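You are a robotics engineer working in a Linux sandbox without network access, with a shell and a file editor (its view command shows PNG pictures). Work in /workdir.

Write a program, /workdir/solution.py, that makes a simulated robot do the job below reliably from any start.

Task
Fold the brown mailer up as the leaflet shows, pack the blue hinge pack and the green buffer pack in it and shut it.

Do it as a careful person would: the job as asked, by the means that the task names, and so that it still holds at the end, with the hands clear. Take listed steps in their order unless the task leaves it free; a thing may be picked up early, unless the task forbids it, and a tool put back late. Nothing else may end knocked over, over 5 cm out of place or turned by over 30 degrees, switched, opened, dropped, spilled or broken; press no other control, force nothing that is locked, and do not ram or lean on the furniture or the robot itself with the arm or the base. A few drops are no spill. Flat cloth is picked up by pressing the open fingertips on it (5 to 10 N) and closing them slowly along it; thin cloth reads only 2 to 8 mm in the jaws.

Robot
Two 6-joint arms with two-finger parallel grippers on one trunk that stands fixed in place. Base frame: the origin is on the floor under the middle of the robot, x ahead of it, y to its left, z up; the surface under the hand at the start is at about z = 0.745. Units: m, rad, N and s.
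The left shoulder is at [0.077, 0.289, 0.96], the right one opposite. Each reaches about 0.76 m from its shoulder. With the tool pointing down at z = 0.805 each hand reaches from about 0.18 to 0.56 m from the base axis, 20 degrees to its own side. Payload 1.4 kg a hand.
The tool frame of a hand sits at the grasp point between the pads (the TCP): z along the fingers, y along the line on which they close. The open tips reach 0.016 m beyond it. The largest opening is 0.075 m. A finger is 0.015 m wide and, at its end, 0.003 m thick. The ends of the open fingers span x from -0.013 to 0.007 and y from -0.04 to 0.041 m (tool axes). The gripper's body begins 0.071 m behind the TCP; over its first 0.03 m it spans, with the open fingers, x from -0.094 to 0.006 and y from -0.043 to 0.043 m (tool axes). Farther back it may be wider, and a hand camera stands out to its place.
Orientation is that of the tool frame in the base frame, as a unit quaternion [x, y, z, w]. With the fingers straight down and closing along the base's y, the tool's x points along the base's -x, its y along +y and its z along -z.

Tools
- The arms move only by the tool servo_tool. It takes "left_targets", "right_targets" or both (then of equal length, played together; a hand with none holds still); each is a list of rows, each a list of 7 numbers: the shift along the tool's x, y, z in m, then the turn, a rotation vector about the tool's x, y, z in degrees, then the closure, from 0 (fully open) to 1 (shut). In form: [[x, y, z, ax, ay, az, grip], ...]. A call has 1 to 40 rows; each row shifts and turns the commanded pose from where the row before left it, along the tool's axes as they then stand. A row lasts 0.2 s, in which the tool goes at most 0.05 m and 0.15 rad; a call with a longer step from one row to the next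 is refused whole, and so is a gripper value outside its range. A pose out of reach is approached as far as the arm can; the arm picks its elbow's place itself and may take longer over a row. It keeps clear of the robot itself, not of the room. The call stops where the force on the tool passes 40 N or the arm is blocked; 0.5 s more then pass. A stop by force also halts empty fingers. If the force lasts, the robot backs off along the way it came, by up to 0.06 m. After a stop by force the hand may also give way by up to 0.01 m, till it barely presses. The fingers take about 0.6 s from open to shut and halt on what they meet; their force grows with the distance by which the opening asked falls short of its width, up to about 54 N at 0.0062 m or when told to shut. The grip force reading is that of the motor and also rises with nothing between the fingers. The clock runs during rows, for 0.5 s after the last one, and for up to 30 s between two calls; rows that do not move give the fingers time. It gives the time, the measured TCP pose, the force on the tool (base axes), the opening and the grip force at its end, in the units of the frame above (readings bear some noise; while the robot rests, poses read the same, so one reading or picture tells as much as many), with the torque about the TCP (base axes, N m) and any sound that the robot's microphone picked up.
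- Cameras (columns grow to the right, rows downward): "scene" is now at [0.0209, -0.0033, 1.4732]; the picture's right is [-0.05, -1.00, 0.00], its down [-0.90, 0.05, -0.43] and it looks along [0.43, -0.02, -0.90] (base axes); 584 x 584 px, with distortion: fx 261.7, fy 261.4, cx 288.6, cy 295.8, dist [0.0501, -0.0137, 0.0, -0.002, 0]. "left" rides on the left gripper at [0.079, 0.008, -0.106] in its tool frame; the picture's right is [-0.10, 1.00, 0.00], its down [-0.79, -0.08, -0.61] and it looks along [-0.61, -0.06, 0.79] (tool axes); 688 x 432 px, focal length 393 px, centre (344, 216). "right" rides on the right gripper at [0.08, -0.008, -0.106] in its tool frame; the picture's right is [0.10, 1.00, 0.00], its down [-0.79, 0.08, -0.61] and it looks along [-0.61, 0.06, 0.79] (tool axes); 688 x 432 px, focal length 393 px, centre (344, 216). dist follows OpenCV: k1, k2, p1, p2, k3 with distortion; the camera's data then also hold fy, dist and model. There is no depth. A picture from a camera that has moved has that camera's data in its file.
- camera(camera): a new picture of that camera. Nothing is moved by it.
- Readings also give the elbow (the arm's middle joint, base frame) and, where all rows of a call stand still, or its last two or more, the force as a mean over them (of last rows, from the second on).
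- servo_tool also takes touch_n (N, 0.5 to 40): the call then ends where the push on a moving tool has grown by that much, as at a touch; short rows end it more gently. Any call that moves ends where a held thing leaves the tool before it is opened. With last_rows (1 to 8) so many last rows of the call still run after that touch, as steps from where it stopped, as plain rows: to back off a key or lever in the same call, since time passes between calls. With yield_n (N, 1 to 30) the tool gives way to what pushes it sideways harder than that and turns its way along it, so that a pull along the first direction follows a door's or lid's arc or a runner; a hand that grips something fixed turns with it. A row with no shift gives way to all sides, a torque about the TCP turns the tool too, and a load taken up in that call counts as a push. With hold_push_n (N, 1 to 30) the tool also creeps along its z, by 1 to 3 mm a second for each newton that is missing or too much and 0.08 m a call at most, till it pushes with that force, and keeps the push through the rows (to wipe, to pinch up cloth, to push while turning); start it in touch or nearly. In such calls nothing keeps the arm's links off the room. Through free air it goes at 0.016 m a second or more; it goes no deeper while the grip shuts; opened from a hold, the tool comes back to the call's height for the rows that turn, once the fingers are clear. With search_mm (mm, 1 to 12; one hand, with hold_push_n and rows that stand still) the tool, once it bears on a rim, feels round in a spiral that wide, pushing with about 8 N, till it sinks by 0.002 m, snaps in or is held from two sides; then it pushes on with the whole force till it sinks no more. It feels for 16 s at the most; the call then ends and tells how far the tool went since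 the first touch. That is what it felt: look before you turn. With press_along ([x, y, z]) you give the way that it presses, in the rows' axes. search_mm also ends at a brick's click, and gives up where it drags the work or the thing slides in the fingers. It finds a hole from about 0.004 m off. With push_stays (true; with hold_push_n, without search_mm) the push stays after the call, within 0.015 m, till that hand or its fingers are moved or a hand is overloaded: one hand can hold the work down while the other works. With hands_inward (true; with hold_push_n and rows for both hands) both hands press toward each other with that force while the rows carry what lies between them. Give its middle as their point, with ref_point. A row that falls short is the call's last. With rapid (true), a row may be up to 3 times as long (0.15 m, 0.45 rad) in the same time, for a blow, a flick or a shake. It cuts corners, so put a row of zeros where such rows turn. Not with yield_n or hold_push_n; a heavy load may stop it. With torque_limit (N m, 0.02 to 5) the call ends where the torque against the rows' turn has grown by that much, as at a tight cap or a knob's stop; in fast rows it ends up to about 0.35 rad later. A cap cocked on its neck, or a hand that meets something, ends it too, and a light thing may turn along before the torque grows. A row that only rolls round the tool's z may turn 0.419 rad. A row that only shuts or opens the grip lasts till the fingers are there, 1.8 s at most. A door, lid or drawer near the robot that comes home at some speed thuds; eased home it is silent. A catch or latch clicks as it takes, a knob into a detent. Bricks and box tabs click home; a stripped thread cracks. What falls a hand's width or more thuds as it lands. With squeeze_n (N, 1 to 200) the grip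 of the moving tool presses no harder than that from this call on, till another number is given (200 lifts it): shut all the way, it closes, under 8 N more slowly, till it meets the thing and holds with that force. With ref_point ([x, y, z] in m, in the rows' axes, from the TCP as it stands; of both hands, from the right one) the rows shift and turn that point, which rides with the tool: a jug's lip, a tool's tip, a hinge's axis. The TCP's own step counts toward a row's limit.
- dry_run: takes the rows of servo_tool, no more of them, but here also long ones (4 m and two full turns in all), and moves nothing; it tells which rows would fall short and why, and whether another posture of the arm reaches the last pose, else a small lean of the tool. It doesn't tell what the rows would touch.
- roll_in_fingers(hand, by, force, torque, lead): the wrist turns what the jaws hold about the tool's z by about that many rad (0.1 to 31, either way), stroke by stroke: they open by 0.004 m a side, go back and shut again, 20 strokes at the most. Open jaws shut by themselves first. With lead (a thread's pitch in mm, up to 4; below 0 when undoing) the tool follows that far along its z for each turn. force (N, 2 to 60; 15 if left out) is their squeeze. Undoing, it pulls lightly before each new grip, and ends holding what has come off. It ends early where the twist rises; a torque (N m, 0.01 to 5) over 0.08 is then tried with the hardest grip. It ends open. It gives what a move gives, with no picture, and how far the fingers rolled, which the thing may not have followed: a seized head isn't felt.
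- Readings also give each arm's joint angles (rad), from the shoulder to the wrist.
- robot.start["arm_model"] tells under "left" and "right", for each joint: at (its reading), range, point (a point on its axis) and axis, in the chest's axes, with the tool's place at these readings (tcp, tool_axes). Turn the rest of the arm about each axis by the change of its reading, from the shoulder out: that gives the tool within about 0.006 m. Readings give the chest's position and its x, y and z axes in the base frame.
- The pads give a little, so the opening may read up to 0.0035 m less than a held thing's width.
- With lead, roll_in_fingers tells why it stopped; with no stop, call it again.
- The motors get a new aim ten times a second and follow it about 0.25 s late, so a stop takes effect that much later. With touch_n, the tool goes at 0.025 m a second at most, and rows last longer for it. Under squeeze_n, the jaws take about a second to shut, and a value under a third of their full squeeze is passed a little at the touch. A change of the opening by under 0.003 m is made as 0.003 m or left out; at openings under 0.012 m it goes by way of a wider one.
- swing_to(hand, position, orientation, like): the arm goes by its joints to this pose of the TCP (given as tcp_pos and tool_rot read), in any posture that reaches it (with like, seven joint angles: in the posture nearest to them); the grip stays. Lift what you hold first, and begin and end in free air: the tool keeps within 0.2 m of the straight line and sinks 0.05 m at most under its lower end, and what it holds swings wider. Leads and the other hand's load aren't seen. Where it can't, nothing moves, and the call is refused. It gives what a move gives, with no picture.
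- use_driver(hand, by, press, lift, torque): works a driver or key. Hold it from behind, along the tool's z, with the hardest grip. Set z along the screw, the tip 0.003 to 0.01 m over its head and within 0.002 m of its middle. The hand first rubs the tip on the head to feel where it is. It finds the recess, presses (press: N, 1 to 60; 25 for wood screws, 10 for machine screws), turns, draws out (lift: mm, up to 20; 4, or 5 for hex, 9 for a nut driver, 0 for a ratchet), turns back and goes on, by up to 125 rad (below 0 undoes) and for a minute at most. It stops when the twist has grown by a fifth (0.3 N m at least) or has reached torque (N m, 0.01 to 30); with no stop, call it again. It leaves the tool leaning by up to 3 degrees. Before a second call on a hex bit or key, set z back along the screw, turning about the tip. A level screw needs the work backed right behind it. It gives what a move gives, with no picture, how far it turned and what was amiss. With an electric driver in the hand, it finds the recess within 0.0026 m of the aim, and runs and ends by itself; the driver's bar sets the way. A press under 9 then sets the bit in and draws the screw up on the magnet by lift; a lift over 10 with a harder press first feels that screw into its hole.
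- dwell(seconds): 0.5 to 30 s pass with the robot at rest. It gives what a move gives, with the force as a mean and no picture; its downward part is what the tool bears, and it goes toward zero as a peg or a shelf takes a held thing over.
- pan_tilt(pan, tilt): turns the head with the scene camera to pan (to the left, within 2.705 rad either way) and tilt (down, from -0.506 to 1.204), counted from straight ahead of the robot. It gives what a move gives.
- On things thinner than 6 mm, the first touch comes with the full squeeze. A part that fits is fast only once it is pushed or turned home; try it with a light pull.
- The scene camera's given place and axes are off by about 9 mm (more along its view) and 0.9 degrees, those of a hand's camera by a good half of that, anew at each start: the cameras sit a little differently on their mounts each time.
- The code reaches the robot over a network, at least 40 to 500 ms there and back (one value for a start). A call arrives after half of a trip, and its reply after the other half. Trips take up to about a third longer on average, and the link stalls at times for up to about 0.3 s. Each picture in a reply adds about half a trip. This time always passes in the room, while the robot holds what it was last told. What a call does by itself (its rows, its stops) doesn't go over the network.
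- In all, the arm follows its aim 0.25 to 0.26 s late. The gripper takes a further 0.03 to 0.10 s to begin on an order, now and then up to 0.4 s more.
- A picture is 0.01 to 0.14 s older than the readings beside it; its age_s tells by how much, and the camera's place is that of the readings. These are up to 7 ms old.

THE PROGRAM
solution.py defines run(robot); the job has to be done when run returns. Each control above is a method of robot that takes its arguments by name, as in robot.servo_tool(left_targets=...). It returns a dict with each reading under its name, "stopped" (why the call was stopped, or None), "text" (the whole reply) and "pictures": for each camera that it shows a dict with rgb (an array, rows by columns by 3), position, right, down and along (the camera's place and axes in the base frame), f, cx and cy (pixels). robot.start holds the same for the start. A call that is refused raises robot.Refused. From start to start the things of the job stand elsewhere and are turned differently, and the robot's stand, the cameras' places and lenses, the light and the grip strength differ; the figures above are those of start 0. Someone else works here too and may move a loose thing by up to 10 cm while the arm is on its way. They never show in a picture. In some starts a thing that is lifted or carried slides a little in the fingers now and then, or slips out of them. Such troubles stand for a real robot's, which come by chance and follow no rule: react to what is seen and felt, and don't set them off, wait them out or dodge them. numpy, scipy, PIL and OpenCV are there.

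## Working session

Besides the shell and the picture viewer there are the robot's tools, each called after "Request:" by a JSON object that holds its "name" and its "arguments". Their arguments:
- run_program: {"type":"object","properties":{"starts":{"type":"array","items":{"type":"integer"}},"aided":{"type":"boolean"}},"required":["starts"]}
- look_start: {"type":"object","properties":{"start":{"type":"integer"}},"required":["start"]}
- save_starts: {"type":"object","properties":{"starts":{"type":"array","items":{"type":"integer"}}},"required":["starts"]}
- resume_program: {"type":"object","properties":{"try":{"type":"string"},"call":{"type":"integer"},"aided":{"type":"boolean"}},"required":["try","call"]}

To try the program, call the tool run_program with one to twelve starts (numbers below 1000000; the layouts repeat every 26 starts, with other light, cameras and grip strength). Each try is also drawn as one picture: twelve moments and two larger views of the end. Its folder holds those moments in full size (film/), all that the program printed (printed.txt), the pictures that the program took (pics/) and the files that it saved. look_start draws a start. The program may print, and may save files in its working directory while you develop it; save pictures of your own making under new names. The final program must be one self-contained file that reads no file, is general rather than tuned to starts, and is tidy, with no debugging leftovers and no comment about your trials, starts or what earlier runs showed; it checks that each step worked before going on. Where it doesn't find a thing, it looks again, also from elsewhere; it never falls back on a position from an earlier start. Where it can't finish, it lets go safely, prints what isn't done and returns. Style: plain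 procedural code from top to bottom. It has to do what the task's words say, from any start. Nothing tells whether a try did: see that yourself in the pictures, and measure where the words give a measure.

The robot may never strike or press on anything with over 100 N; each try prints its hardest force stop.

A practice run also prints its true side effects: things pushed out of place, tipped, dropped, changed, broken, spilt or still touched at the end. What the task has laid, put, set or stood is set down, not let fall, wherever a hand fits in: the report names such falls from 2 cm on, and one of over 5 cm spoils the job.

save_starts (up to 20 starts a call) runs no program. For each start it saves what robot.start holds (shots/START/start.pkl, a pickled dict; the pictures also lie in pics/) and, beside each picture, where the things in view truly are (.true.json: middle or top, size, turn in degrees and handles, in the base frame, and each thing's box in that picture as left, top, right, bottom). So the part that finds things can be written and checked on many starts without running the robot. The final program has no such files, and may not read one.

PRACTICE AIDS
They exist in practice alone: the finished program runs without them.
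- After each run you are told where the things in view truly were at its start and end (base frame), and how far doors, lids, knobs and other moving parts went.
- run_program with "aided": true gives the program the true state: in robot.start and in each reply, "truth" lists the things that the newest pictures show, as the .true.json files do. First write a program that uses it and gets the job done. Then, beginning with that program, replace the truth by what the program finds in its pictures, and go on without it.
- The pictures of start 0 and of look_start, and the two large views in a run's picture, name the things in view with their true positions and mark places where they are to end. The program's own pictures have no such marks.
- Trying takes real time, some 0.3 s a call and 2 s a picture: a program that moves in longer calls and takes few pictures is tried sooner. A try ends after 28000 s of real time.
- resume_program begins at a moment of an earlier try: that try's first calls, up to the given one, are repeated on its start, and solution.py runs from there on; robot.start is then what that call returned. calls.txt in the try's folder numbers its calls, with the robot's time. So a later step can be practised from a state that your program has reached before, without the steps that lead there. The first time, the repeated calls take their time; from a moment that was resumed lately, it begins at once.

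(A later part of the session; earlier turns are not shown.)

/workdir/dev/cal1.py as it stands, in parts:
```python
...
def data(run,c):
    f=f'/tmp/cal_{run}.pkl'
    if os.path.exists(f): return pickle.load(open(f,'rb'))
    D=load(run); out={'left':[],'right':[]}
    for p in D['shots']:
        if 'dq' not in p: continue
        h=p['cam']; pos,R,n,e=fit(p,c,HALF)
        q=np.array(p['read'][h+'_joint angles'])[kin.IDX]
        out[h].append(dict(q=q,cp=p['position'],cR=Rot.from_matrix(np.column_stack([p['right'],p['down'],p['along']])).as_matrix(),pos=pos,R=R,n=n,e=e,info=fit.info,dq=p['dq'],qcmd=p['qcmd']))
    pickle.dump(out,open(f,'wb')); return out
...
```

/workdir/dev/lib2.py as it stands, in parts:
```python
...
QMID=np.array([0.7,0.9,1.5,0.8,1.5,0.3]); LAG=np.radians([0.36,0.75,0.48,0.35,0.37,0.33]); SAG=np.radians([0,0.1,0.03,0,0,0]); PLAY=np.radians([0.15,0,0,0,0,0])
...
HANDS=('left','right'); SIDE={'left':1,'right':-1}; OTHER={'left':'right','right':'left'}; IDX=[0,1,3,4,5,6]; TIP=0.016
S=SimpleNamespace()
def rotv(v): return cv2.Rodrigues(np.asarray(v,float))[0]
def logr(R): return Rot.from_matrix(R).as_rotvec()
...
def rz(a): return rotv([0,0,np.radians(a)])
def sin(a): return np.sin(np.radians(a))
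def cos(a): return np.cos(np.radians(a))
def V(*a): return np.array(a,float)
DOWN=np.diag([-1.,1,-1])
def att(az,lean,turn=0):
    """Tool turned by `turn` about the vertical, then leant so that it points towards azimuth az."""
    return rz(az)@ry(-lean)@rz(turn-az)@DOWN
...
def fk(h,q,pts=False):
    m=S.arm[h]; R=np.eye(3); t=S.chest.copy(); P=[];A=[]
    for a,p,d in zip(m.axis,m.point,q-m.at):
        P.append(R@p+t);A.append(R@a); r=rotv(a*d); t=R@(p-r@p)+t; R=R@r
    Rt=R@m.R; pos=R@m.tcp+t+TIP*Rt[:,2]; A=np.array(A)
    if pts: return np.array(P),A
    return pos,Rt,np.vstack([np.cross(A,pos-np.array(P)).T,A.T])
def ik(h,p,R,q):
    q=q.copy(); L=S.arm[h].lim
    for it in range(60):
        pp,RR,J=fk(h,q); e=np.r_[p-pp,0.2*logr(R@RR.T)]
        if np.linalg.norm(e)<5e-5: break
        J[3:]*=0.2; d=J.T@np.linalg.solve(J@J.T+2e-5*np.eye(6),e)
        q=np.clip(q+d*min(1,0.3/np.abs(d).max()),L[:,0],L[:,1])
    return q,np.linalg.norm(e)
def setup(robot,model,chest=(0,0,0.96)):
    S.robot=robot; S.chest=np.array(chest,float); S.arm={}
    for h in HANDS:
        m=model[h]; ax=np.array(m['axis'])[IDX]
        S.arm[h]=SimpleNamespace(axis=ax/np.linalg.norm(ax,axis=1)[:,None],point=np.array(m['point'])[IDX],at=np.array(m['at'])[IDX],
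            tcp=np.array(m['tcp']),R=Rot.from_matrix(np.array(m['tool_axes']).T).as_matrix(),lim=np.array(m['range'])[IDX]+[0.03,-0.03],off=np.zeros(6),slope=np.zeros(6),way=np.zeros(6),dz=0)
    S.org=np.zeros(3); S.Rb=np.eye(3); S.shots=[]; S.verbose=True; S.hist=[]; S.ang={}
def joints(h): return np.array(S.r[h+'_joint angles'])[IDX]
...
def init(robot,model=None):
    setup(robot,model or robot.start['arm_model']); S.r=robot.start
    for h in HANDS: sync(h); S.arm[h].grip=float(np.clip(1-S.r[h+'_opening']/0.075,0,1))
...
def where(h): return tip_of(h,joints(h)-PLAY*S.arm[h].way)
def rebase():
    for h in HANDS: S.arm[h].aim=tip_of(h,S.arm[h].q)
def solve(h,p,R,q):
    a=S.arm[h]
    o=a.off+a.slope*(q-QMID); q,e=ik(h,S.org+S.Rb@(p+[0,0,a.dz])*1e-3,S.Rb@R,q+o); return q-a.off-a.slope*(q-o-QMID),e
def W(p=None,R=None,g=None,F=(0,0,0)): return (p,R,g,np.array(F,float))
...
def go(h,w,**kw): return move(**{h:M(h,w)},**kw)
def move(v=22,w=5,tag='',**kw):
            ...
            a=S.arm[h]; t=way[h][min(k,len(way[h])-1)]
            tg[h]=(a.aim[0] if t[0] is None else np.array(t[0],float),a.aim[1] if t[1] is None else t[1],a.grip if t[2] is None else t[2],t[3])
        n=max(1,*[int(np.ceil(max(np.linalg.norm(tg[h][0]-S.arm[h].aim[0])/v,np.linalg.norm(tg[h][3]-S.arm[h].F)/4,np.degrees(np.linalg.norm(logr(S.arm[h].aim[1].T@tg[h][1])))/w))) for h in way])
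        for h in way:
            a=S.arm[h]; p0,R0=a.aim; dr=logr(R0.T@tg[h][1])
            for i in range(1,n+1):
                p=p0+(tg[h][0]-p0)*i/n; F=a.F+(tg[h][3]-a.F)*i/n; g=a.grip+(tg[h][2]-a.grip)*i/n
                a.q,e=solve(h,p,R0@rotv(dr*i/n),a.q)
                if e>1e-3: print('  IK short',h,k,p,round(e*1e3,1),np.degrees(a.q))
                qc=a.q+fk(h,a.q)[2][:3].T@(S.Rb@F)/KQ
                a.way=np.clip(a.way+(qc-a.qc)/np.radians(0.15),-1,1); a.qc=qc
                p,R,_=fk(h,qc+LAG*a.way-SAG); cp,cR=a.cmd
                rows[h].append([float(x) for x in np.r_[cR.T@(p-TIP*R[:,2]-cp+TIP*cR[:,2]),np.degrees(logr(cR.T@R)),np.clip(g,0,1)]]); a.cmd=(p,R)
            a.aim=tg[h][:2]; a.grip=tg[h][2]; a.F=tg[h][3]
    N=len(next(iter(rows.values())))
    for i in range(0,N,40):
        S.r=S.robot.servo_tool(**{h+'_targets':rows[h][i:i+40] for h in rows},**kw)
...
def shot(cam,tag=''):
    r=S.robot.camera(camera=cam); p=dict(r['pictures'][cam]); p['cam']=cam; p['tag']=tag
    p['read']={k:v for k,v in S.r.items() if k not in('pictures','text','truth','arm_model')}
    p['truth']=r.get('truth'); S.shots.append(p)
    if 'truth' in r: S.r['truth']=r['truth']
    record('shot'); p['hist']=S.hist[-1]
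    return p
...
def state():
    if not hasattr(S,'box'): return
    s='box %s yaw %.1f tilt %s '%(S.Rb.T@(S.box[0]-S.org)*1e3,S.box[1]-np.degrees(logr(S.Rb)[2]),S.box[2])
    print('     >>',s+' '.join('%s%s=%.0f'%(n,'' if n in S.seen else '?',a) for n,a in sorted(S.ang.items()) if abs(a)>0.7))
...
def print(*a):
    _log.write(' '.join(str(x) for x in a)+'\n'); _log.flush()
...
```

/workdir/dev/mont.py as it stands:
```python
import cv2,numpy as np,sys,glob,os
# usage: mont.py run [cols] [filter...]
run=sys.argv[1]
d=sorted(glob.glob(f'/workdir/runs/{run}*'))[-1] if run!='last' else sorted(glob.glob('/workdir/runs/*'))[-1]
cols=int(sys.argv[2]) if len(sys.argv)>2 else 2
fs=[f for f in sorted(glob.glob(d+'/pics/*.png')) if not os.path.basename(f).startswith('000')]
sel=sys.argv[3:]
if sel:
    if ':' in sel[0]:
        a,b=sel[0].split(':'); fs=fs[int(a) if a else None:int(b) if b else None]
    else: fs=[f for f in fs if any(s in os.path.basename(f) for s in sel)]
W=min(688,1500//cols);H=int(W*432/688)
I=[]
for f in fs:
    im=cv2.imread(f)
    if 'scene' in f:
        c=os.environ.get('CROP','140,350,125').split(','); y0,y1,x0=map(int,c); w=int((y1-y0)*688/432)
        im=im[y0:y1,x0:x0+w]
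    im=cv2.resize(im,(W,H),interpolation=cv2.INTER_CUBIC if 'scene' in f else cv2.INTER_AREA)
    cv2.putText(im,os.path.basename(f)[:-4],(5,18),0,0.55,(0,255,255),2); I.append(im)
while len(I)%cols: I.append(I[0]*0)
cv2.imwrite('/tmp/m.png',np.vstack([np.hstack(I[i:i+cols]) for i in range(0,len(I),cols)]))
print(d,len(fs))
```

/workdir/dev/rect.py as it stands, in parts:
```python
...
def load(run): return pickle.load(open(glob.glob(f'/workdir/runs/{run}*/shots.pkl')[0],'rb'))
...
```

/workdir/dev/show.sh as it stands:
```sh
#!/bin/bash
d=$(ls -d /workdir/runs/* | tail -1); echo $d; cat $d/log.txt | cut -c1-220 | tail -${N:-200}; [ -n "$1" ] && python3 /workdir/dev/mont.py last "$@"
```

View /tmp/m.png

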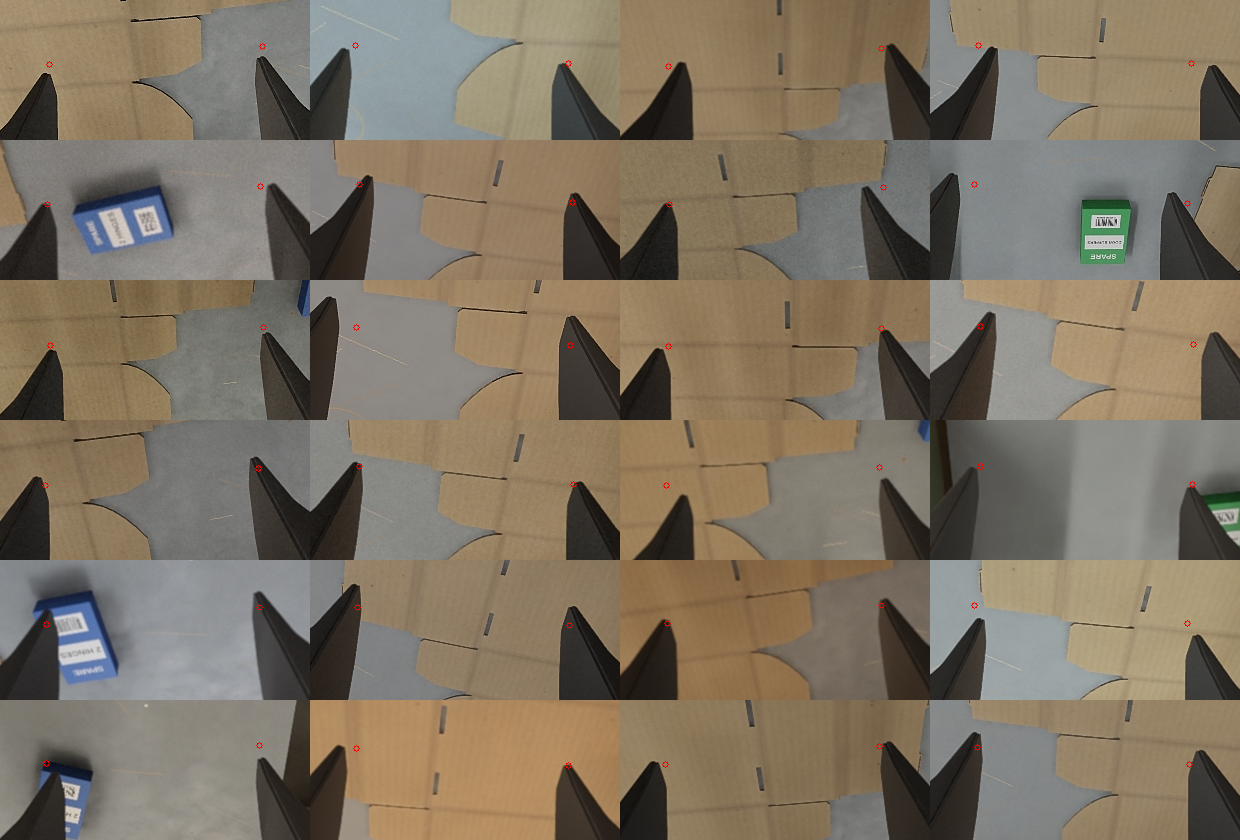

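```bash
cd /workdir; cat > dev/vis.py <<'EOF'
# ---- the blank: name -> (parent, point on the hinge, hinge axis, outline); mm, lying flat
def both(p): return p+[(x,-y) for x,y in p[::-1]]
PANELS={'base':(None,(0,0),(0,0),both([(-66.5,108),(66.5,108)])),
 'F':('base',(-66.5,0),(0,1),both([(-134,105),(-66.5,105)])),'B':('base',(66.5,0),(0,-1),both([(66.5,105),(135,105)])),
 'Lid':('B',(135,0),(0,-1),both([(135,97),(263,97)])),'Tuck':('Lid',(263,0),(0,-1),both([(263,93),(303,93),(315,89),(322,81),(324,72)]))}
EAR=[(70,105),(70,161),(74,165),(117,165),(130,142),(132,105)]
for c,s in (('l',1),('r',-1)):
    for n,par,y0,poly in (('fe','F',105,[(-x,y) for x,y in EAR]),('be','B',105,EAR),('O','base',108,[(-68,108),(-68,176),(68,176),(68,108)]),
        ('T',c+'O',176,[(-64,176),(-64,183),(64,183),(64,176)]),('I',c+'T',183,[(-64,183),(-61.5,248),(61.5,248),(64,183)]),
        ('W','Lid',97,[(136,97),(146,122),(160,136),(175,146),(187,152),(200,155),(238,155),(256,99),(256,97)])):
        PANELS[c+n]=(par,(0,s*y0),(s,0),[(x,s*y) for x,y in poly])
NAMES=list(PANELS); TABLE=745.
def outline_samples():
    planes,rows=[],[]
    for i,n in enumerate(NAMES):
        A=np.array(PANELS[n][3],float); D=np.roll(A,-1,0)-A; L=np.linalg.norm(D,axis=1); N=D[:,::-1]*[1,-1]/L[:,None]
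        N*=np.sign(np.sum(N*(A-A.mean(0)),1))[:,None]; planes.append((N,np.sum(N*A,1)))
        rows+=[(i,*(a+d*(k+.5)/int(l/5)),0,*m,0) for a,d,l,m in zip(A,D,L,N) for k in range(int(l/5))]
    rows=np.array(rows); return planes,rows[:,0].astype(int),rows[:,1:4],rows[:,4:7]
PLANES,EDGE_ID,EDGE_P,EDGE_N=outline_samples()
def frames(box):
    T={}
    for n,(par,piv,ax,_) in PANELS.items():
        R,t=T[par] if par else (rz(box['yaw']),V(box['x'],box['y'],box['z']+1.5))
        r=rotv(V(*ax,0)*np.radians(box.get(n,0))); p=V(*piv,0); T[n]=(R@r,R@(p-r@p)+t)
    return np.array([T[n][0] for n in NAMES]),np.array([T[n][1] for n in NAMES])
def cast(Rs,ts,origin,rays):
    hit=np.full(len(rays),-1); depth=np.full(len(rays),np.inf)
    for i,(R,t,(N,c)) in enumerate(zip(Rs,ts,PLANES)):
        o=(origin-t)@R; d=rays@R; k=(np.copysign(1.5,o[2])-o[2])/(d[:,2]+1e-12)
        on=(k>0)&(k<depth)&((o[:2]+k[:,None]*d[:,:2])@N.T<c+0.01).all(1); hit[on]=i; depth[on]=k[on]
    return hit,depth
def project(v,P,delta=np.zeros(6)):
    c=(P-v.pos-delta[:3])@(rotv(np.radians(delta[3:]))@v.R); z=np.where(c[...,2]>20,c[...,2],np.nan); x=c[...,0]/z; y=c[...,1]/z
    k1,k2,p1,p2,k3=v.dist; r2=x*x+y*y; d=np.where(r2<3,1+k1*r2+k2*r2*r2+k3*r2**3,np.nan)
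    return np.nan_to_num(np.stack([v.K[0,0]*(x*d+2*p1*x*y+p2*(r2+2*x*x))+v.K[0,2],v.K[1,1]*(y*d+p1*(r2+2*y*y)+2*p2*x*y)+v.K[1,2]],-1),nan=-999)
def rays_of(v,uv):
    n=cv2.undistortPoints(np.array(uv,float).reshape(-1,1,2),v.K,v.dist).reshape(-1,2); return np.c_[n,np.ones(len(n))]@v.R.T
def pick(im,uv): return cv2.remap(im,uv[...,0].astype('float32'),uv[...,1].astype('float32'),cv2.INTER_LINEAR)
def view_of(p):
    im=cv2.GaussianBlur(p['rgb'].astype('float32'),(0,0),0.7); light=im.mean(2); level=np.percentile(light,80)
    return SimpleNamespace(rgb=p['rgb'],light=light/level,warm=(im[...,0]-im[...,2])/level,pos=np.array(p['position'])*1e3,
        R=Rot.from_matrix(np.column_stack([p['right'],p['down'],p['along']])).as_matrix(),dist=np.array(p.get('dist',np.zeros(5)),float),
        K=np.array([[p['f'],0,p['cx']],[0,p.get('fy',p['f']),p['cy']],[0,0,1.]]))
def coarse(v,box,reach,turn):
    """Where the flat blank lies in a picture laid out on the table: (score, x, y, yaw)."""
    g=np.arange(-350-reach,351+reach,4.); X,Y=np.meshgrid(g+box['x'],g+box['y'],indexing='ij')
    uv=project(v,np.stack([X,Y,X*0+box['z']+3],-1)); light=pick(v.light,uv); seen=light>0.45
    w=pick(v.warm,uv)/np.maximum(light,0.45); lo,hi=np.percentile(w[seen],(15,90)); w=(np.clip((w-lo)/(hi-lo+1e-6),0,1)-0.5)*seen
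    best=(-np.inf,)
    for yaw in box['yaw']+np.arange(-turn,turn+0.1,1.5):
        m=np.zeros((176,176),'uint8')
        for _,_,_,poly in PANELS.values(): cv2.fillPoly(m,[np.int32((np.array(poly)@rz(yaw)[:2,:2].T+350)[:,::-1]*4)],1,shift=4)
        s=cv2.matchTemplate(w.astype('float32'),2*m.astype('float32')-cv2.dilate(m,np.ones((17,17))),cv2.TM_CCORR); i,j=np.unravel_index(s.argmax(),s.shape)
        best=max(best,(s[i,j]/m.sum(),box['x']+4*i-reach,box['y']+4*j-reach,yaw))
    return best
def edge_points(v,box,delta=np.zeros(6),k=slice(None)):
    Rs,ts=frames(box); R=Rs[EDGE_ID[k]]; P=np.einsum('nij,nj->ni',R,EDGE_P[k])+ts[EDGE_ID[k]]
    return P+1.5*R[:,:,2]*np.sign(np.sum((v.pos-P)*R[:,:,2],1))[:,None],R
def find_edges(v,box,reach):
    """Samples of the card's outline that the view shows, each with the shift (px) to the edge in the picture."""
    P,R=edge_points(v,box); N=np.einsum('nij,nj->ni',R,EDGE_N); uv=project(v,P); t=project(v,P+np.cross(N,R[:,:,2]))-uv
    n=t[:,::-1]*[1,-1]/(np.linalg.norm(t,axis=1)[:,None]+1e-9); n*=np.sign(np.sum((project(v,P+N)-uv)*n,1))[:,None]
    k=np.flatnonzero((uv>6).all(1)&(uv<np.array(v.light.shape[::-1])-7).all(1))
    if len(k)==0: return k,n[k],uv[k],np.zeros(0)
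    Rs,ts=frames(box); gap=max(3,min(reach,8))
    hits=[cast(Rs,ts,v.pos,rays_of(v,uv[k]+s*n[k]))[0] for s in (-1,2,gap)]
    k=k[(hits[0]==EDGE_ID[k])&(hits[1]<0)&(hits[2]<0)]
    if len(k)==0: return k,n[k],uv[k],np.zeros(0)
    s=np.arange(-reach-7,reach+7.1,0.5); at=uv[k,None]+n[k,None]*s[:,None]; w=pick(v.warm,at); l=pick(v.light,at)
    e=(w[:,12:-16]-w[:,16:-12])*(np.maximum(l[:,22:-6],l[:,28:])>0.45)*(l[:,:-28]>0.45)
    j=e.argmax(1); i=np.arange(len(k)); c=np.clip(j,1,e.shape[1]-2); a,b,d=e[i,c-1],e[i,c],e[i,c+1]
    shift=s[14+j]+0.5*np.clip((d-a)/(2*np.maximum(2*b-a-d,1e-6)),-.5,.5); good=e[i,j]>0.05
    return k[good],n[k][good],uv[k][good],shift[good]
def fit_camera(v,box,reaches=(24,16,10,6,4,3)):
    for reach in reaches:
        k,n,uv,shift=find_edges(v,box,reach)
        if len(k)<40: return None
        P=edge_points(v,box,k=k)[0]; J=np.column_stack([np.sum((project(v,P,d*0.01)-uv)*n,1)/0.01 for d in np.eye(6)]); x=np.zeros(6)
        for _ in range(10):
            r=shift-J@x; w=1/(1+(r/max(0.5,reach/6))**2); H=J.T@(J*w[:,None]); x=np.linalg.solve(H+np.diag([0.01]*3+[0.1]*3),J.T@(w*shift))
        v.pos=v.pos+x[:3]; v.R=rotv(np.radians(x[3:]))@v.R
    v.n=int(np.sum(np.abs(r)<1)); v.of=len(k)
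    return H if v.n>max(40,0.6*len(k)) else None
def fingertips(views):
    light=np.percentile([v.light for v in views],85,axis=0); tips=[]
    for u0 in (180,390):
        crop=light[110:270,u0:u0+130]; up=cv2.resize(crop.astype('float32'),None,fx=4,fy=4)
        dark=up<(np.percentile(crop,3)+np.median(crop[:20]))/2
        _,lab=cv2.connectedComponents(dark.astype('uint8')); row=lab[-1][lab[-1]>0]
        r,c=np.nonzero(lab==np.bincount(row).argmax()); top=r<r.min()+10
        tips.append((u0+(c[top].mean()+.5)/4-.5,110+r.min()/4-.5))
    return np.array(tips)
def camera_of(h,q,par,mount):
    p,R,_=fk(h,q+np.radians(par[:6]+par[6:12]*(q-QMID)))
    return p*1e3+R@(mount[0]+par[12:15]),R@rotv(np.radians(par[15:18]))@mount[1]
def adjust(shots,tips,x):
    """Least squares for both arms' joint errors, the cameras' mounts and the blank's place."""
    sigma=np.r_[np.tile([1.5,1.5,1.5,3,3,3]+[0.7]*6+[4]*3+[0.7]*3,2),10,10,0.7,1.0]
    def residuals(x):
        out=[x/sigma]; Rb=rz(x[39]); org=V(S.seen0['x'],S.seen0['y'],TABLE)
        for v in shots:
            i=18*HANDS.index(v.cam); pos,R=camera_of(v.cam,v.q,x[i:i+18],S.arm[v.cam].mount)
            e=v.weight@np.r_[v.pos-org-Rb.T@(pos-org-x[36:39]),np.degrees(logr(v.R@R.T@Rb))]; out.append(e/(1+e@e/(30 if len(shots)>6 else 1e9))**0.25)
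        for h,(v,uv,gap) in tips.items():
            par=x[18*HANDS.index(h):]; m=S.arm[h].mount; c=SimpleNamespace(pos=m[0]+par[12:15],R=rotv(np.radians(par[15:18]))@m[1],K=v.K,dist=v.dist)
            out.append((project(c,np.array([[4,-gap/2-1.2,0],[4,gap/2+1.2,0]]))-uv).ravel()/0.7)
        return np.concatenate(out)
    for _ in range(4):
        r=residuals(x); J=np.column_stack([(residuals(x+d*0.01)-r)/0.01 for d in np.eye(40)]); x=x-np.linalg.lstsq(J,r,rcond=None)[0]
    S.res=residuals(x)[40:]
    return x
def measure(v,box):
    """Finds the camera's place from the flat blank in its picture."""
    score,x,y,yaw=coarse(v,box,60,7.5); r=rz(box['yaw']-yaw)
    v.pos=r@(v.pos-V(x,y,0))+V(box['x'],box['y'],0); v.R=r@v.R; H=fit_camera(v,box)
    if H is None: return False
    J=fk(v.cam,v.q)[2]*V(1e3,1e3,1e3,57.3,57.3,57.3)[:,None] if v.cam in HANDS else np.zeros((6,6))
    C=4*np.linalg.inv(H+1e-4*np.eye(6))+J@J.T*0.0012**2+np.diag([0.3**2]*3+[0.04**2]*3)
    v.weight=np.linalg.cholesky(np.linalg.inv(C)).T
    return True
EOF
cat > dev/cal.py <<'EOF'
LOOKS=[((-20,110,170),(0,0,0)),((40,40,110),(0,-10,-30)),((-10,130,130),(-90,30,0)),((30,170,170),(0,0,-90)),((90,120,120),(-90,15,-100)),((-30,90,100),(-90,15,-70)),
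       ((20,20,150),(-60,25,-20)),((60,170,90),(-90,45,-30)),((20,190,120),(0,25,-60)),((0,60,140),(0,10,20))]
def park(h): return W(S.Rb.T@(V(0.29,SIDE[h]*0.40,0.93)-S.org)*1e3,S.Rb.T@DOWN,0)
def look(cam):
    p=shot(cam); v=view_of(p); v.cam=cam
    if cam in HANDS:
        a=S.arm[cam]; v.q=joints(cam)-PLAY*a.way
        if not hasattr(a,'mount'):
            R=Rot.from_quat(S.r[cam+'_tool_rot']).as_matrix(); a.mount=(R.T@(v.pos-np.array(S.r[cam+'_tcp_pos'])*1e3)-[0,0,TIP*1e3],R.T@v.R); a.par=np.zeros(18)
        v.pos,v.R=camera_of(cam,v.q,a.par,a.mount)
    elif hasattr(S,'scene'): v.pos,v.R=S.scene
    return v
def calibrate():
    move(left=park('left'),right=park('right'))
    scene=look('scene'); score,x,y,yaw=coarse(scene,dict(x=380,y=20,z=TABLE,yaw=0),160,9)
    box=S.seen0=dict(x=x,y=y,z=TABLE,yaw=0); print('coarse',score,x,y,yaw)
    S.org=V(x,y,TABLE)/1e3; rebase(); shots=[]; tips={}; est=np.zeros(40)
    for h in HANDS:
        own=[]; a=S.arm[h]
        for p,(az,lean,turn) in LOOKS:
            go(h,W(V(*p)+[max(0,340-x),0,0],att(az,lean,turn),0)); v=look(h); own.append(v)
            v.pos=rz(-est[39])@(v.pos-S.org*1e3-est[36:39])+S.org*1e3; v.R=rz(-est[39])@v.R; p0=v.pos.copy()
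            ok=measure(v,box)
            if S.verbose or not ok: print(h,p,ok,getattr(v,'n',0),getattr(v,'of',0),v.pos-p0)
            if ok:
                shots.append(v)
                if len(own) in (1,3): est=adjust(shots,tips,est); a.par=est[18*HANDS.index(h):][:18]
        tips[h]=(v,fingertips(own),S.r[h+'_opening']*1e3); move(**{h:park(h)})
    est=adjust(shots,tips,est)
    for i,h in enumerate(HANDS):
        a=S.arm[h]; a.par=est[18*i:18*i+18]; a.off=np.radians(a.par[:6]); a.slope=np.radians(a.par[6:12]); print(h,a.par)
    S.org=S.org+est[36:39]/1e3; S.Rb=rz(est[39]); rebase(); S.blank=dict(x=S.org[0]*1e3,y=S.org[1]*1e3,z=S.org[2]*1e3,yaw=est[39])
    print('blank',S.org*1e3,est[39].round(2),'true',S.box if hasattr(S,'box') else '','rms %.2f'%S.res[:-8].std(),'tips',S.res[-8:],len(shots))
    ok=measure(scene,S.blank); S.scene=(scene.pos,scene.R); print('scene',ok,scene.n,scene.of)
EOF
cat > dev/e9.py <<'EOF'
def hold(h,x,y,R=att(-90,30),F=8):
    go(h,[W((x,y,80),R,1),W((x,y,12))]); go(h,[W((x,y,3)),W((x,y,3),F=(0,0,-F))],v=4)
def wh(h): p=where(h)[0]; return p*[1,SIDE[h],1]
def lift(h,x,edge,r,lean,push,name,rise=(12,24,36,45)):
    R=att(-90,lean); f=R[:,1]*37.5*np.sign(-R[1,1]); P=lambda y,z:V(x,y,z)+f
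    go(h,[W(P(edge+6,50),R,0),W(P(edge+6,12))]); go(h,[W(P(edge+6,1)),W(P(edge+6,1),F=(0,0,-3.5))],v=4)
    p0=wh(h)-f; z0=p0[2]; F0=S.r[h+'_ft_force']
    go(h,[W(P(edge+4,z0),F=(0,0,-1.5)),W(P(edge,z0),F=(0,-push,-1.5))],v=3); p1=wh(h)-f; F1=S.r[h+'_ft_force']
    go(h,[W(P(edge-r+r*cos(a),z0+r*sin(a)),F=(0,-push*cos(a),1)) for a in rise],v=30); p2=wh(h)-f
    print(h,name,'lean',lean,'push',push,'down',p0,F0,'pushed',p1,F1,'up',p2,'=> %s'%S.ang.get(name)); state()
    go(h,[W(P(edge-r+r*cos(rise[-1]),z0+r*sin(rise[-1]))),W(P(edge+15,45)),W(P(edge+15,90))])
def main(robot):
    init(robot); calibrate(); S.verbose=False
    for h in HANDS:
        o=OTHER[h]; hold(o,0,40); shot('scene')
        lift(h,100,165,60,8,7,h[0]+'be')
        if S.org[0]>0.34: lift(h,-95,165,60,15,7,h[0]+'fe')
        lift(h,0,248,110,8,4,h[0]+'I',(8,16,24,32))
        go(o,[W((0,40,3)),W((0,40,100))]); move(left=park('left'),right=park('right'))
EOF
cat dev/lib2.py dev/vis.py dev/cal.py dev/e9.py > solution.py
```

```text
(no output)
```

Request:
{"name": "run_program", "arguments": {"starts": [2], "aided": true}}

```text
start 2: the program crashed; ended at 8 s after 5 calls; force stops 0; side effects: none; picture: runs/017_start2/film.png
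truly, at the start (base frame, m): brown mailer middle [0.375, -0.025, 0.746], turned -90.0 degrees; blue hinge pack middle [0.44, 0.312, 0.755], turned 83.0 degrees; brown mailer inside top [0.379, -0.025, 0.748], turned -90.0 degrees; green buffer pack middle [0.389, -0.379, 0.754], turned -79.0 degrees; brown mailer left front ear middle [0.276, 0.11, 0.746], turned to -0.0 degrees (shut 90.0, open 0.0); brown mailer right front ear middle [0.276, -0.16, 0.746], turned to -0.0 degrees (shut 90.0, open 0.0); brown mailer front wall middle [0.275, -0.025, 0.746], turned to 0.0 degrees (shut 90.0, open 0.0); brown mailer left outer wall middle [0.375, 0.117, 0.746], turned to 0.0 degrees (shut 90.0, open 0.0); brown mailer right outer wall middle [0.375, -0.167, 0.746], turned to 0.0 degrees (shut 90.0, open 0.0); brown mailer right wall top middle [0.375, -0.205, 0.746], turned to 0.0 degrees (shut 90.0, open 0.0); brown mailer left wall top middle [0.375, 0.155, 0.746], turned to 0.0 degrees (shut 90.0, open 0.0); brown mailer right inner wall middle [0.375, -0.242, 0.746], turned to 0.0 degrees (shut 90.0, open 0.0); brown mailer left inner wall middle [0.375, 0.192, 0.746], turned to 0.0 degrees (shut 90.0, open 0.0); brown mailer right back ear middle [0.474, -0.16, 0.746], turned to 0.0 degrees (shut 90.0, open 0.0); brown mailer left back ear middle [0.474, 0.11, 0.746], turned to 0.0 degrees (shut 90.0, open 0.0); brown mailer back wall middle [0.476, -0.025, 0.746], turned to -0.0 degrees (shut 90.0, open 0.0)
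truly, at the end (base frame, m): brown mailer middle [0.375, -0.025, 0.746], turned -90.0 degrees; blue hinge pack middle [0.44, 0.312, 0.755], turned 83.0 degrees; brown mailer inside top [0.379, -0.025, 0.748], turned -90.0 degrees; green buffer pack middle [0.389, -0.379, 0.754], turned -79.0 degrees; brown mailer left outer wall middle [0.375, 0.117, 0.746], turned to 0.0 degrees (shut 90.0, open 0.0); brown mailer left wall top middle [0.375, 0.155, 0.746], turned to 0.0 degrees (shut 90.0, open 0.0); brown mailer left front ear middle [0.276, 0.11, 0.746], turned to -0.0 degrees (shut 90.0, open 0.0); brown mailer left inner wall middle [0.375, 0.192, 0.746], turned to 0.0 degrees (shut 90.0, open 0.0); brown mailer left back ear middle [0.474, 0.11, 0.746], turned to 0.0 degrees (shut 90.0, open 0.0); brown mailer front wall middle [0.275, -0.025, 0.746], turned to 0.0 degrees (shut 90.0, open 0.0); brown mailer back wall middle [0.476, -0.025, 0.746], turned to -0.0 degrees (shut 90.0, open 0.0); brown mailer right inner wall middle [0.375, -0.242, 0.746], turned to 0.0 degrees (shut 90.0, open 0.0); brown mailer left lid wing middle [0.576, 0.098, 0.746], turned to 0.0 degrees (shut 90.0, open 0.0); brown mailer right wall top middle [0.375, -0.205, 0.746], turned to 0.0 degrees (shut 90.0, open 0.0); brown mailer lid middle [0.574, -0.025, 0.746], turned to 0.0 degrees (shut 90.0, open 0.0); brown mailer right outer wall middle [0.375, -0.167, 0.746], turned to 0.0 degrees (shut 90.0, open 0.0)
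truly, parts that move: brown mailer left front ear turns from 90 (shut) to 0 (open) degrees: -0 at the start, -0 to -0 on the way, -0 at the end; brown mailer right front ear turns from 90 (shut) to 0 (open) degrees: -0 at the start, -0 to -0 on the way, -0 at the end; brown mailer front wall turns from 90 (shut) to 0 (open) degrees: 0 at the start, 0 to 0 on the way, 0 at the end; brown mailer left outer wall turns from 90 (shut) to 0 (open) degrees: 0 at the start, 0 to 0 on the way, 0 at the end; brown mailer right outer wall turns from 90 (shut) to 0 (open) degrees: 0 at the start, 0 to 0 on the way, 0 at the end; brown mailer right wall top turns from 90 (shut) to 0 (open) degrees: 0 at the start, 0 to 0 on the way, 0 at the end; brown mailer left wall top turns from 90 (shut) to 0 (open) degrees: 0 at the start, 0 to 0 on the way, 0 at the end; brown mailer right inner wall turns from 90 (shut) to 0 (open) degrees: 0 at the start, 0 to 0 on the way, 0 at the end
Traceback (most recent call last):
  File "solution.py", line 140, in run
    try: main(robot)
         ~~~~^^^^^^^
  File "solution.py", line 309, in main
    init(robot); calibrate(); S.verbose=False
                 ~~~~~~~~~^^
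  File "solution.py", line 283, in calibrate
    go(h,W(V(*p)+[max(0,340-x),0,0],att(az,lean,turn),0)); v=look(h); own.append(v)
    ~~^^^^^^^^^^^^^^^^^^^^^^^^^^^^^^^^^^^^^^^^^^^^^^^^^^^
  File "solution.py", line 65, in go
    def go(h,w,**kw): return move(**{h:M(h,w)},**kw)
                             ~~~~^^^^^^^^^^^^^^^^^^^
  File "solution.py", line 89, in move
    S.r=S.robot.servo_tool(**{h+'_targets':rows[h][i:i+40] for h in rows},**kw)
        ~~~~~~~~~~~~~~~~~~^^^^^^^^^^^^^^^^^^^^^^^^^^^^^^^^^^^^^^^^^^^^^^^^^^^^^
Refused: row 6 steps farther than a row can; nothing moved
```

```bash
cd /workdir; CROP=100,380,70 dev/show.sh 4 | grep -v '^#\|  >> box .* tilt 0 $'
```

```text
/workdir/runs/017_start2
coarse 0.6151189505604056 376 -24 -1.5
left (-20, 110, 170) True 148 184 [ -2.3 -11.4   1.7]
  IK short left 0 [ 22.9  60.  127.1] 6.0 [34.7 58.6 39.7 86.3 85.5 13.1]
  IK short left 0 [ 31.4  50.  118.6] 69.3 [35.2 76.3  5.6 86.3 84.8  9.3]
  IK short left 0 [ 40.  40. 110.] 61.6 [35.7 77.6  5.6 86.3 84.2  5.4]
/workdir/runs/017_start2 2
```

View /tmp/m.png

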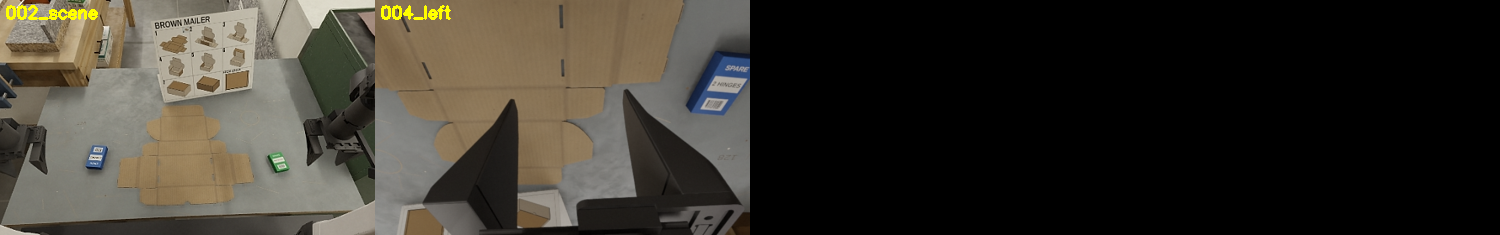

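```bash
cd /workdir; python3 - <<'EOF'
s=open('dev/lib2.py').read()
a=s.index('def ik('); b=s.index('def setup')
s=s[:a]+'''def ik(h,p,R,q):
    L=S.arm[h].lim; q=np.clip(q,L[:,0],L[:,1])
    for it in range(40):
        pp,RR,J=fk(h,q); e=np.r_[p-pp,0.04*logr(R@RR.T)]; J[3:]*=0.04
        for _ in range(3):
            d=np.linalg.solve(J.T@J+2e-5*np.eye(6),J.T@e); J[:,((q<=L[:,0])&(d<0))|((q>=L[:,1])&(d>0))]=0
        q=np.clip(q+d*min(1,0.2/(np.abs(d).max()+1e-12)),L[:,0],L[:,1])
        if np.abs(d).max()<1e-4: break
    return q,(np.linalg.norm(e[:3])*1e3,np.degrees(np.linalg.norm(e[3:]))/0.04)
'''+s[b:]
s=s.replace("if e>1e-3: print('  IK short',h,k,p,round(e*1e3,1),np.degrees(a.q))","if (e[0]>2 or e[1]>2) and i==n: print('  IK short',tag,h,k,p,np.array(e),np.degrees(a.q))")
open('dev/lib2.py','w').write(s)
EOF
cat > dev/off.py <<'EOF'
# offline: exec the library with a perfect robot
import pickle,os,sys,numpy as np
os.chdir('/tmp')
def lib(*names):
    g={}
    exec(''.join(open('/workdir/dev/%s.py'%n).read() for n in names),g); g['print']=print
    st=pickle.load(open('/workdir/shots/0/start.pkl','rb'))
    class Mock:
        start=st
        def servo_tool(s,**kw):
            r=dict(g['S'].r); r['text']=''; r['stopped']=None
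            for h in g['HANDS']:
                a=g['S'].arm[h]; r[h+'_joint angles']=np.insert(a.q,2,0); r[h+'_opening']=0.075*(1-a.grip)
                for row in kw.get(h+'_targets',[]):
                    if np.linalg.norm(row[:3])>.05 or np.linalg.norm(row[3:6])>8.5: print('LONG ROW',h,np.round(row,3))
            return r
        def dwell(s,seconds): return s.servo_tool()
    g['init'](Mock()); g['S'].verbose=False
    return g
EOF
cat > /tmp/t.py <<'EOF'
import sys; sys.path.insert(0,'/workdir/dev')
import off; g=off.lib('lib2','vis','cal'); globals().update(g)
# which leans are possible (max lean per azimuth) at some tip places, left arm
q0=S.arm['left'].q
for x,y,z in ((330,0,40),(330,100,40),(400,0,40),(400,100,40),(400,220,40),(470,0,40),(470,100,40),(470,220,40),(400,60,150),(470,60,150),(470,200,150),(470,50,220),(530,200,10),(600,200,10)):
    out=[]
    for az in (180,-150,-120,-90,150,120,90):
        best=-99
        for lean in range(-30,91,5):
            q,e=solve('left',V(x,y,745+z),att(az,lean,-30),q0)
            if e[0]<1 and e[1]<1: best=lean
        out.append('%d:%d'%(az,best))
    print(x,y,z,' '.join(out))
EOF
python3 /tmp/t.py
```

```text
330 0 40 180:20 -150:45 -120:80 -90:85 150:15 120:15 90:20
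330 100 40 180:35 -150:50 -120:75 -90:85 150:30 120:30 90:40
400 0 40 180:10 -150:20 -120:70 -90:85 150:5 120:5 90:10
400 100 40 180:20 -150:30 -120:60 -90:85 150:15 120:20 90:30
400 220 40 180:25 -150:30 -120:50 -90:80 150:25 120:35 90:55
470 0 40 180:-5 -150:-15 -120:-99 -90:90 150:-5 120:-5 90:-10
470 100 40 180:5 -150:10 -120:35 -90:85 150:5 120:5 90:15
470 220 40 180:15 -150:15 -120:35 -90:75 150:15 120:20 90:40
400 60 150 180:5 -150:10 -120:55 -90:90 150:5 120:5 90:5
470 60 150 180:-10 -150:-10 -120:-99 -90:90 150:-5 120:-10 90:-10
470 200 150 180:0 -150:5 -120:10 -90:70 150:0 120:5 90:15
470 50 220 180:-20 -150:-30 -120:-99 -90:90 150:-15 120:-20 90:-30
530 200 10 180:0 -150:0 -120:10 -90:70 150:0 120:5 90:10
600 200 10 180:-15 -150:-20 -120:-99 -90:-99 150:-15 120:-20 90:-99
```

```bash
cd /workdir; python3 - <<'EOF'
s=open('dev/cal.py').read()
a=s.index('LOOKS='); b=s.index('def park')
s=s[:a]+'''LOOKS=[((320,110,170),(0,0,0)),((350,50,100),(0,0,-30)),((340,130,130),(-90,30,0)),((370,170,160),(0,0,-90)),((430,130,120),(-90,15,-100)),((320,100,100),(-90,15,-70)),
       ((360,20,150),(-60,25,-20)),((420,170,90),(-90,45,-30)),((380,200,120),(0,25,-60)),((340,70,140),(0,10,20))]
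'''+s[b:]
s=s.replace("V(*p)+[max(0,340-x),0,0]","V(*p)-[x,0,0]")
open('dev/cal.py','w').write(s)
EOF
cat > /tmp/t.py <<'EOF'
import sys; sys.path.insert(0,'/workdir/dev')
import off; g=off.lib('lib2','vis','cal'); globals().update(g)
for y in (-75,125):
    x=375; S.org=V(x,y,745)/1e3; rebase(); move(left=park('left'),right=park('right'))
    for h in HANDS:
        for p,(az,lean,turn) in LOOKS: go(h,W(V(*p)-[x,0,0],att(az,lean,turn),0))
        move(**{h:park(h)})
EOF
python3 /tmp/t.py; cat dev/lib2.py dev/vis.py dev/cal.py dev/e9.py > solution.py
```

```text
(no output)
```

Request:
{"name": "run_program", "arguments": {"starts": [2], "aided": true}}

```text
start 2: the program ran to its end; ended at 156 s after 84 calls; force stops 0; side effects: none; picture: runs/018_start2/film.png
truly, at the start (base frame, m): brown mailer middle [0.375, -0.025, 0.746], turned -90.0 degrees; blue hinge pack middle [0.44, 0.312, 0.755], turned 83.0 degrees; brown mailer inside top [0.379, -0.025, 0.748], turned -90.0 degrees; green buffer pack middle [0.389, -0.379, 0.754], turned -79.0 degrees; brown mailer left front ear middle [0.276, 0.11, 0.746], turned to -0.0 degrees (shut 90.0, open 0.0); brown mailer right front ear middle [0.276, -0.16, 0.746], turned to -0.0 degrees (shut 90.0, open 0.0); brown mailer front wall middle [0.275, -0.025, 0.746], turned to 0.0 degrees (shut 90.0, open 0.0); brown mailer left outer wall middle [0.375, 0.117, 0.746], turned to 0.0 degrees (shut 90.0, open 0.0); brown mailer right outer wall middle [0.375, -0.167, 0.746], turned to 0.0 degrees (shut 90.0, open 0.0); brown mailer right wall top middle [0.375, -0.205, 0.746], turned to 0.0 degrees (shut 90.0, open 0.0); brown mailer left wall top middle [0.375, 0.155, 0.746], turned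 to 0.0 degrees (shut 90.0, open 0.0); brown mailer right inner wall middle [0.375, -0.242, 0.746], turned to 0.0 degrees (shut 90.0, open 0.0); brown mailer left inner wall middle [0.375, 0.192, 0.746], turned to 0.0 degrees (shut 90.0, open 0.0); brown mailer right back ear middle [0.474, -0.16, 0.746], turned to 0.0 degrees (shut 90.0, open 0.0); brown mailer left back ear middle [0.474, 0.11, 0.746], turned to 0.0 degrees (shut 90.0, open 0.0); brown mailer back wall middle [0.476, -0.025, 0.746], turned to -0.0 degrees (shut 90.0, open 0.0)
truly, at the end (base frame, m): brown mailer middle [0.378, -0.02, 0.747], turned -89.0 degrees; blue hinge pack middle [0.44, 0.312, 0.755], turned 83.0 degrees; brown mailer inside top [0.382, -0.02, 0.748], turned -89.0 degrees; green buffer pack middle [0.389, -0.379, 0.754], turned -79.0 degrees; brown mailer right inner wall middle [0.383, -0.236, 0.747], turned to -0.3 degrees (shut 90.0, open 0.0); brown mailer left inner wall middle [0.372, 0.197, 0.747], turned to -0.4 degrees (shut 90.0, open 0.0); brown mailer right wall top middle [0.382, -0.2, 0.747], turned to -0.6 degrees (shut 90.0, open 0.0); brown mailer right front ear middle [0.282, -0.156, 0.756], turned to 19.4 degrees (shut 90.0, open 0.0); brown mailer left wall top middle [0.373, 0.16, 0.747], turned to -0.3 degrees (shut 90.0, open 0.0); brown mailer right outer wall middle [0.381, -0.162, 0.747], turned to 0.6 degrees (shut 90.0, open 0.0); brown mailer left front ear middle [0.275, 0.113, 0.747], turned to 1.0 degrees (shut 90.0, open 0.0); brown mailer left outer wall middle [0.374, 0.123, 0.747], turned to 0.3 degrees (shut 90.0, open 0.0); brown mailer right back ear middle [0.48, -0.15, 0.758], turned to 23.1 degrees (shut 90.0, open 0.0); brown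 mailer left back ear middle [0.474, 0.117, 0.747], turned to 0.0 degrees (shut 90.0, open 0.0); brown mailer front wall middle [0.277, -0.022, 0.747], turned to 0.0 degrees (shut 90.0, open 0.0); brown mailer right lid wing middle [0.581, -0.138, 0.747], turned to 0.0 degrees (shut 90.0, open 0.0)
truly, parts that move: brown mailer left front ear turns from 90 (shut) to 0 (open) degrees: -0 at the start, -0 to 1 on the way, 1 at the end; brown mailer right front ear turns from 90 (shut) to 0 (open) degrees: -0 at the start, -0 to 47.7 on the way, 19.4 at the end; brown mailer front wall turns from 90 (shut) to 0 (open) degrees: 0 at the start, 0 to 0 on the way, 0 at the end; brown mailer left outer wall turns from 90 (shut) to 0 (open) degrees: 0 at the start, 0 to 0.8 on the way, 0.3 at the end; brown mailer right outer wall turns from 90 (shut) to 0 (open) degrees: 0 at the start, 0 to 0.7 on the way, 0.6 at the end; brown mailer right wall top turns from 90 (shut) to 0 (open) degrees: 0 at the start, -0.6 to 0 on the way, -0.6 at the end; brown mailer left wall top turns from 90 (shut) to 0 (open) degrees: 0 at the start, -0.7 to 0 on the way, -0.3 at the end; brown mailer right inner wall turns from 90 (shut) to 0 (open) degrees: 0 at the start, -0.3 to 0 on the way, -0.3 at the end
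```

```bash
cd /workdir; CROP=100,380,70 dev/show.sh 4 | grep -v '^#\|  >> box .* tilt 0 $'
```

```text
/workdir/runs/018_start2
coarse 0.615009471781599 376 -24 -1.5
left (320, 110, 170) True 196 236 [ -2.7 -14.2   2.8]
left (350, 50, 100) True 145 175 [-2.3  7.5 -2.9]
left (340, 130, 130) True 209 227 [-0.1  4.2  3.3]
left (370, 170, 160) True 163 202 [-1.1 -5.3  1. ]
left (430, 130, 120) True 177 202 [-2.  -4.7  2. ]
left (320, 100, 100) True 144 164 [ 0.1 -1.8  0.2]
left (360, 20, 150) True 156 188 [ 1.3  7.4 -2.3]
left (420, 170, 90) True 206 213 [ 1.1 -1.1  3.6]
left (380, 200, 120) True 197 214 [-0.4 -3.6  1.4]
left (340, 70, 140) True 180 205 [-2.   1.  -1.5]
right (320, 110, 170) True 183 226 [-2.5  2.8 -5.6]
right (350, 50, 100) True 156 184 [ 1.4 -1.9 -4.3]
right (340, 130, 130) True 178 204 [ 0.4 -0.5 -3.1]
right (370, 170, 160) True 208 240 [-2.5  8.   0.8]
right (430, 130, 120) True 158 187 [-3.8  9.2  3.3]
right (320, 100, 100) True 154 160 [-0.6  5.3  1.2]
right (360, 20, 150) True 157 193 [ 1.  -4.1 -1. ]
right (420, 170, 90) True 201 224 [1.3 3.  4.2]
right (380, 200, 120) True 169 180 [-0.2  7.1  3.8]
right (340, 70, 140) True 181 213 [-1.1 -1.8  0.2]
left [-0.8  0.2 -0.3  0.1  0.8  4.2 -0.  -0.1 -0.4 -0.7  0.1  0.   1.4 -2.4 -2.5  0.4 -0.4  0.3]
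right [ 0.6 -0.  -0.4 -1.7  0.4  1.5  0.3 -0.1 -0.3 -0.6  0.   0.1 -2.8 -6.5  4.4 -0.1 -0.   0.2]
blank [383.7 -21.7 744.7] 0.79 true (array([ 0.4, -0. ,  0.7]), 0.0, 0) rms 1.01 tips [ 0.8 -0.4 -1.6  0.9  1.7  1.  -1.5 -0.3] 20
scene True 349 356
left lbe lean 8 push 7 down [ 99.8 172.1  -1.3] [-0.6, -0.6, 4.5] pushed [104.8 122.4  10.3] [-3.6, -0.1, 0.0] up [102.7 115.8  52.2] => 0.0
left lfe lean 15 push 7 down [-96.6 172.    1. ] [1.2, -1.2, 8.8] pushed [-94.1 160.2   4.5] [-1.5, 4.6, -0.7] up [-83.  119.   58.5] => 1.0
     >> box [-8.8 -6.2  1.3] yaw 0.2 tilt 0 lfe=1
left lI lean 8 push 4 down [ -0.1 255.2   0.1] [1.0, -1.0, 5.7] pushed [  1.7 244.5   2.5] [-3.3, 5.9, -0.4] up [  3.6 217.3  64.3] => -0.8
     >> box [-7.8 -6.2  1.3] yaw 0.2 tilt 0 lI=-1 lO=1 lfe=1
right rbe lean 8 push 7 down [ 99.2 171.4   0.5] [1.3, -0.1, 4.9] pushed [106.7 157.3   3.7] [3.6, -5.1, -0.6] up [105.5 133.4  53.7] => 54.5
     >> box [-5.8 -1.3  1.3] yaw 2.2 tilt 0 lfe=1 rbe=54
right rfe lean 15 push 7 down [-96.8 172.9   0.4] [0.3, -0.4, 7.1] pushed [-99.4 161.4   2.7] [-2.2, -6.8, -1.5] up [-100.8  140.6   49. ] => 47.7
     >> box [-5.7  2.7  1.3] yaw 0.2 tilt 0 lfe=1 rbe?=23 rfe=48
right rI lean 8 push 4 down [ -0.8 255.1   0.2] [1.8, 1.0, 5.8] pushed [ -0.7 242.3   1.7] [-0.1, -3.0, -0.8] up [  1.4 217.7  63.7] => -0.3
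     >> box [-5.7  2.7  1.3] yaw 0.2 tilt 0 lfe=1 rbe=23 rfe=19
/workdir/runs/018_start2 23
```

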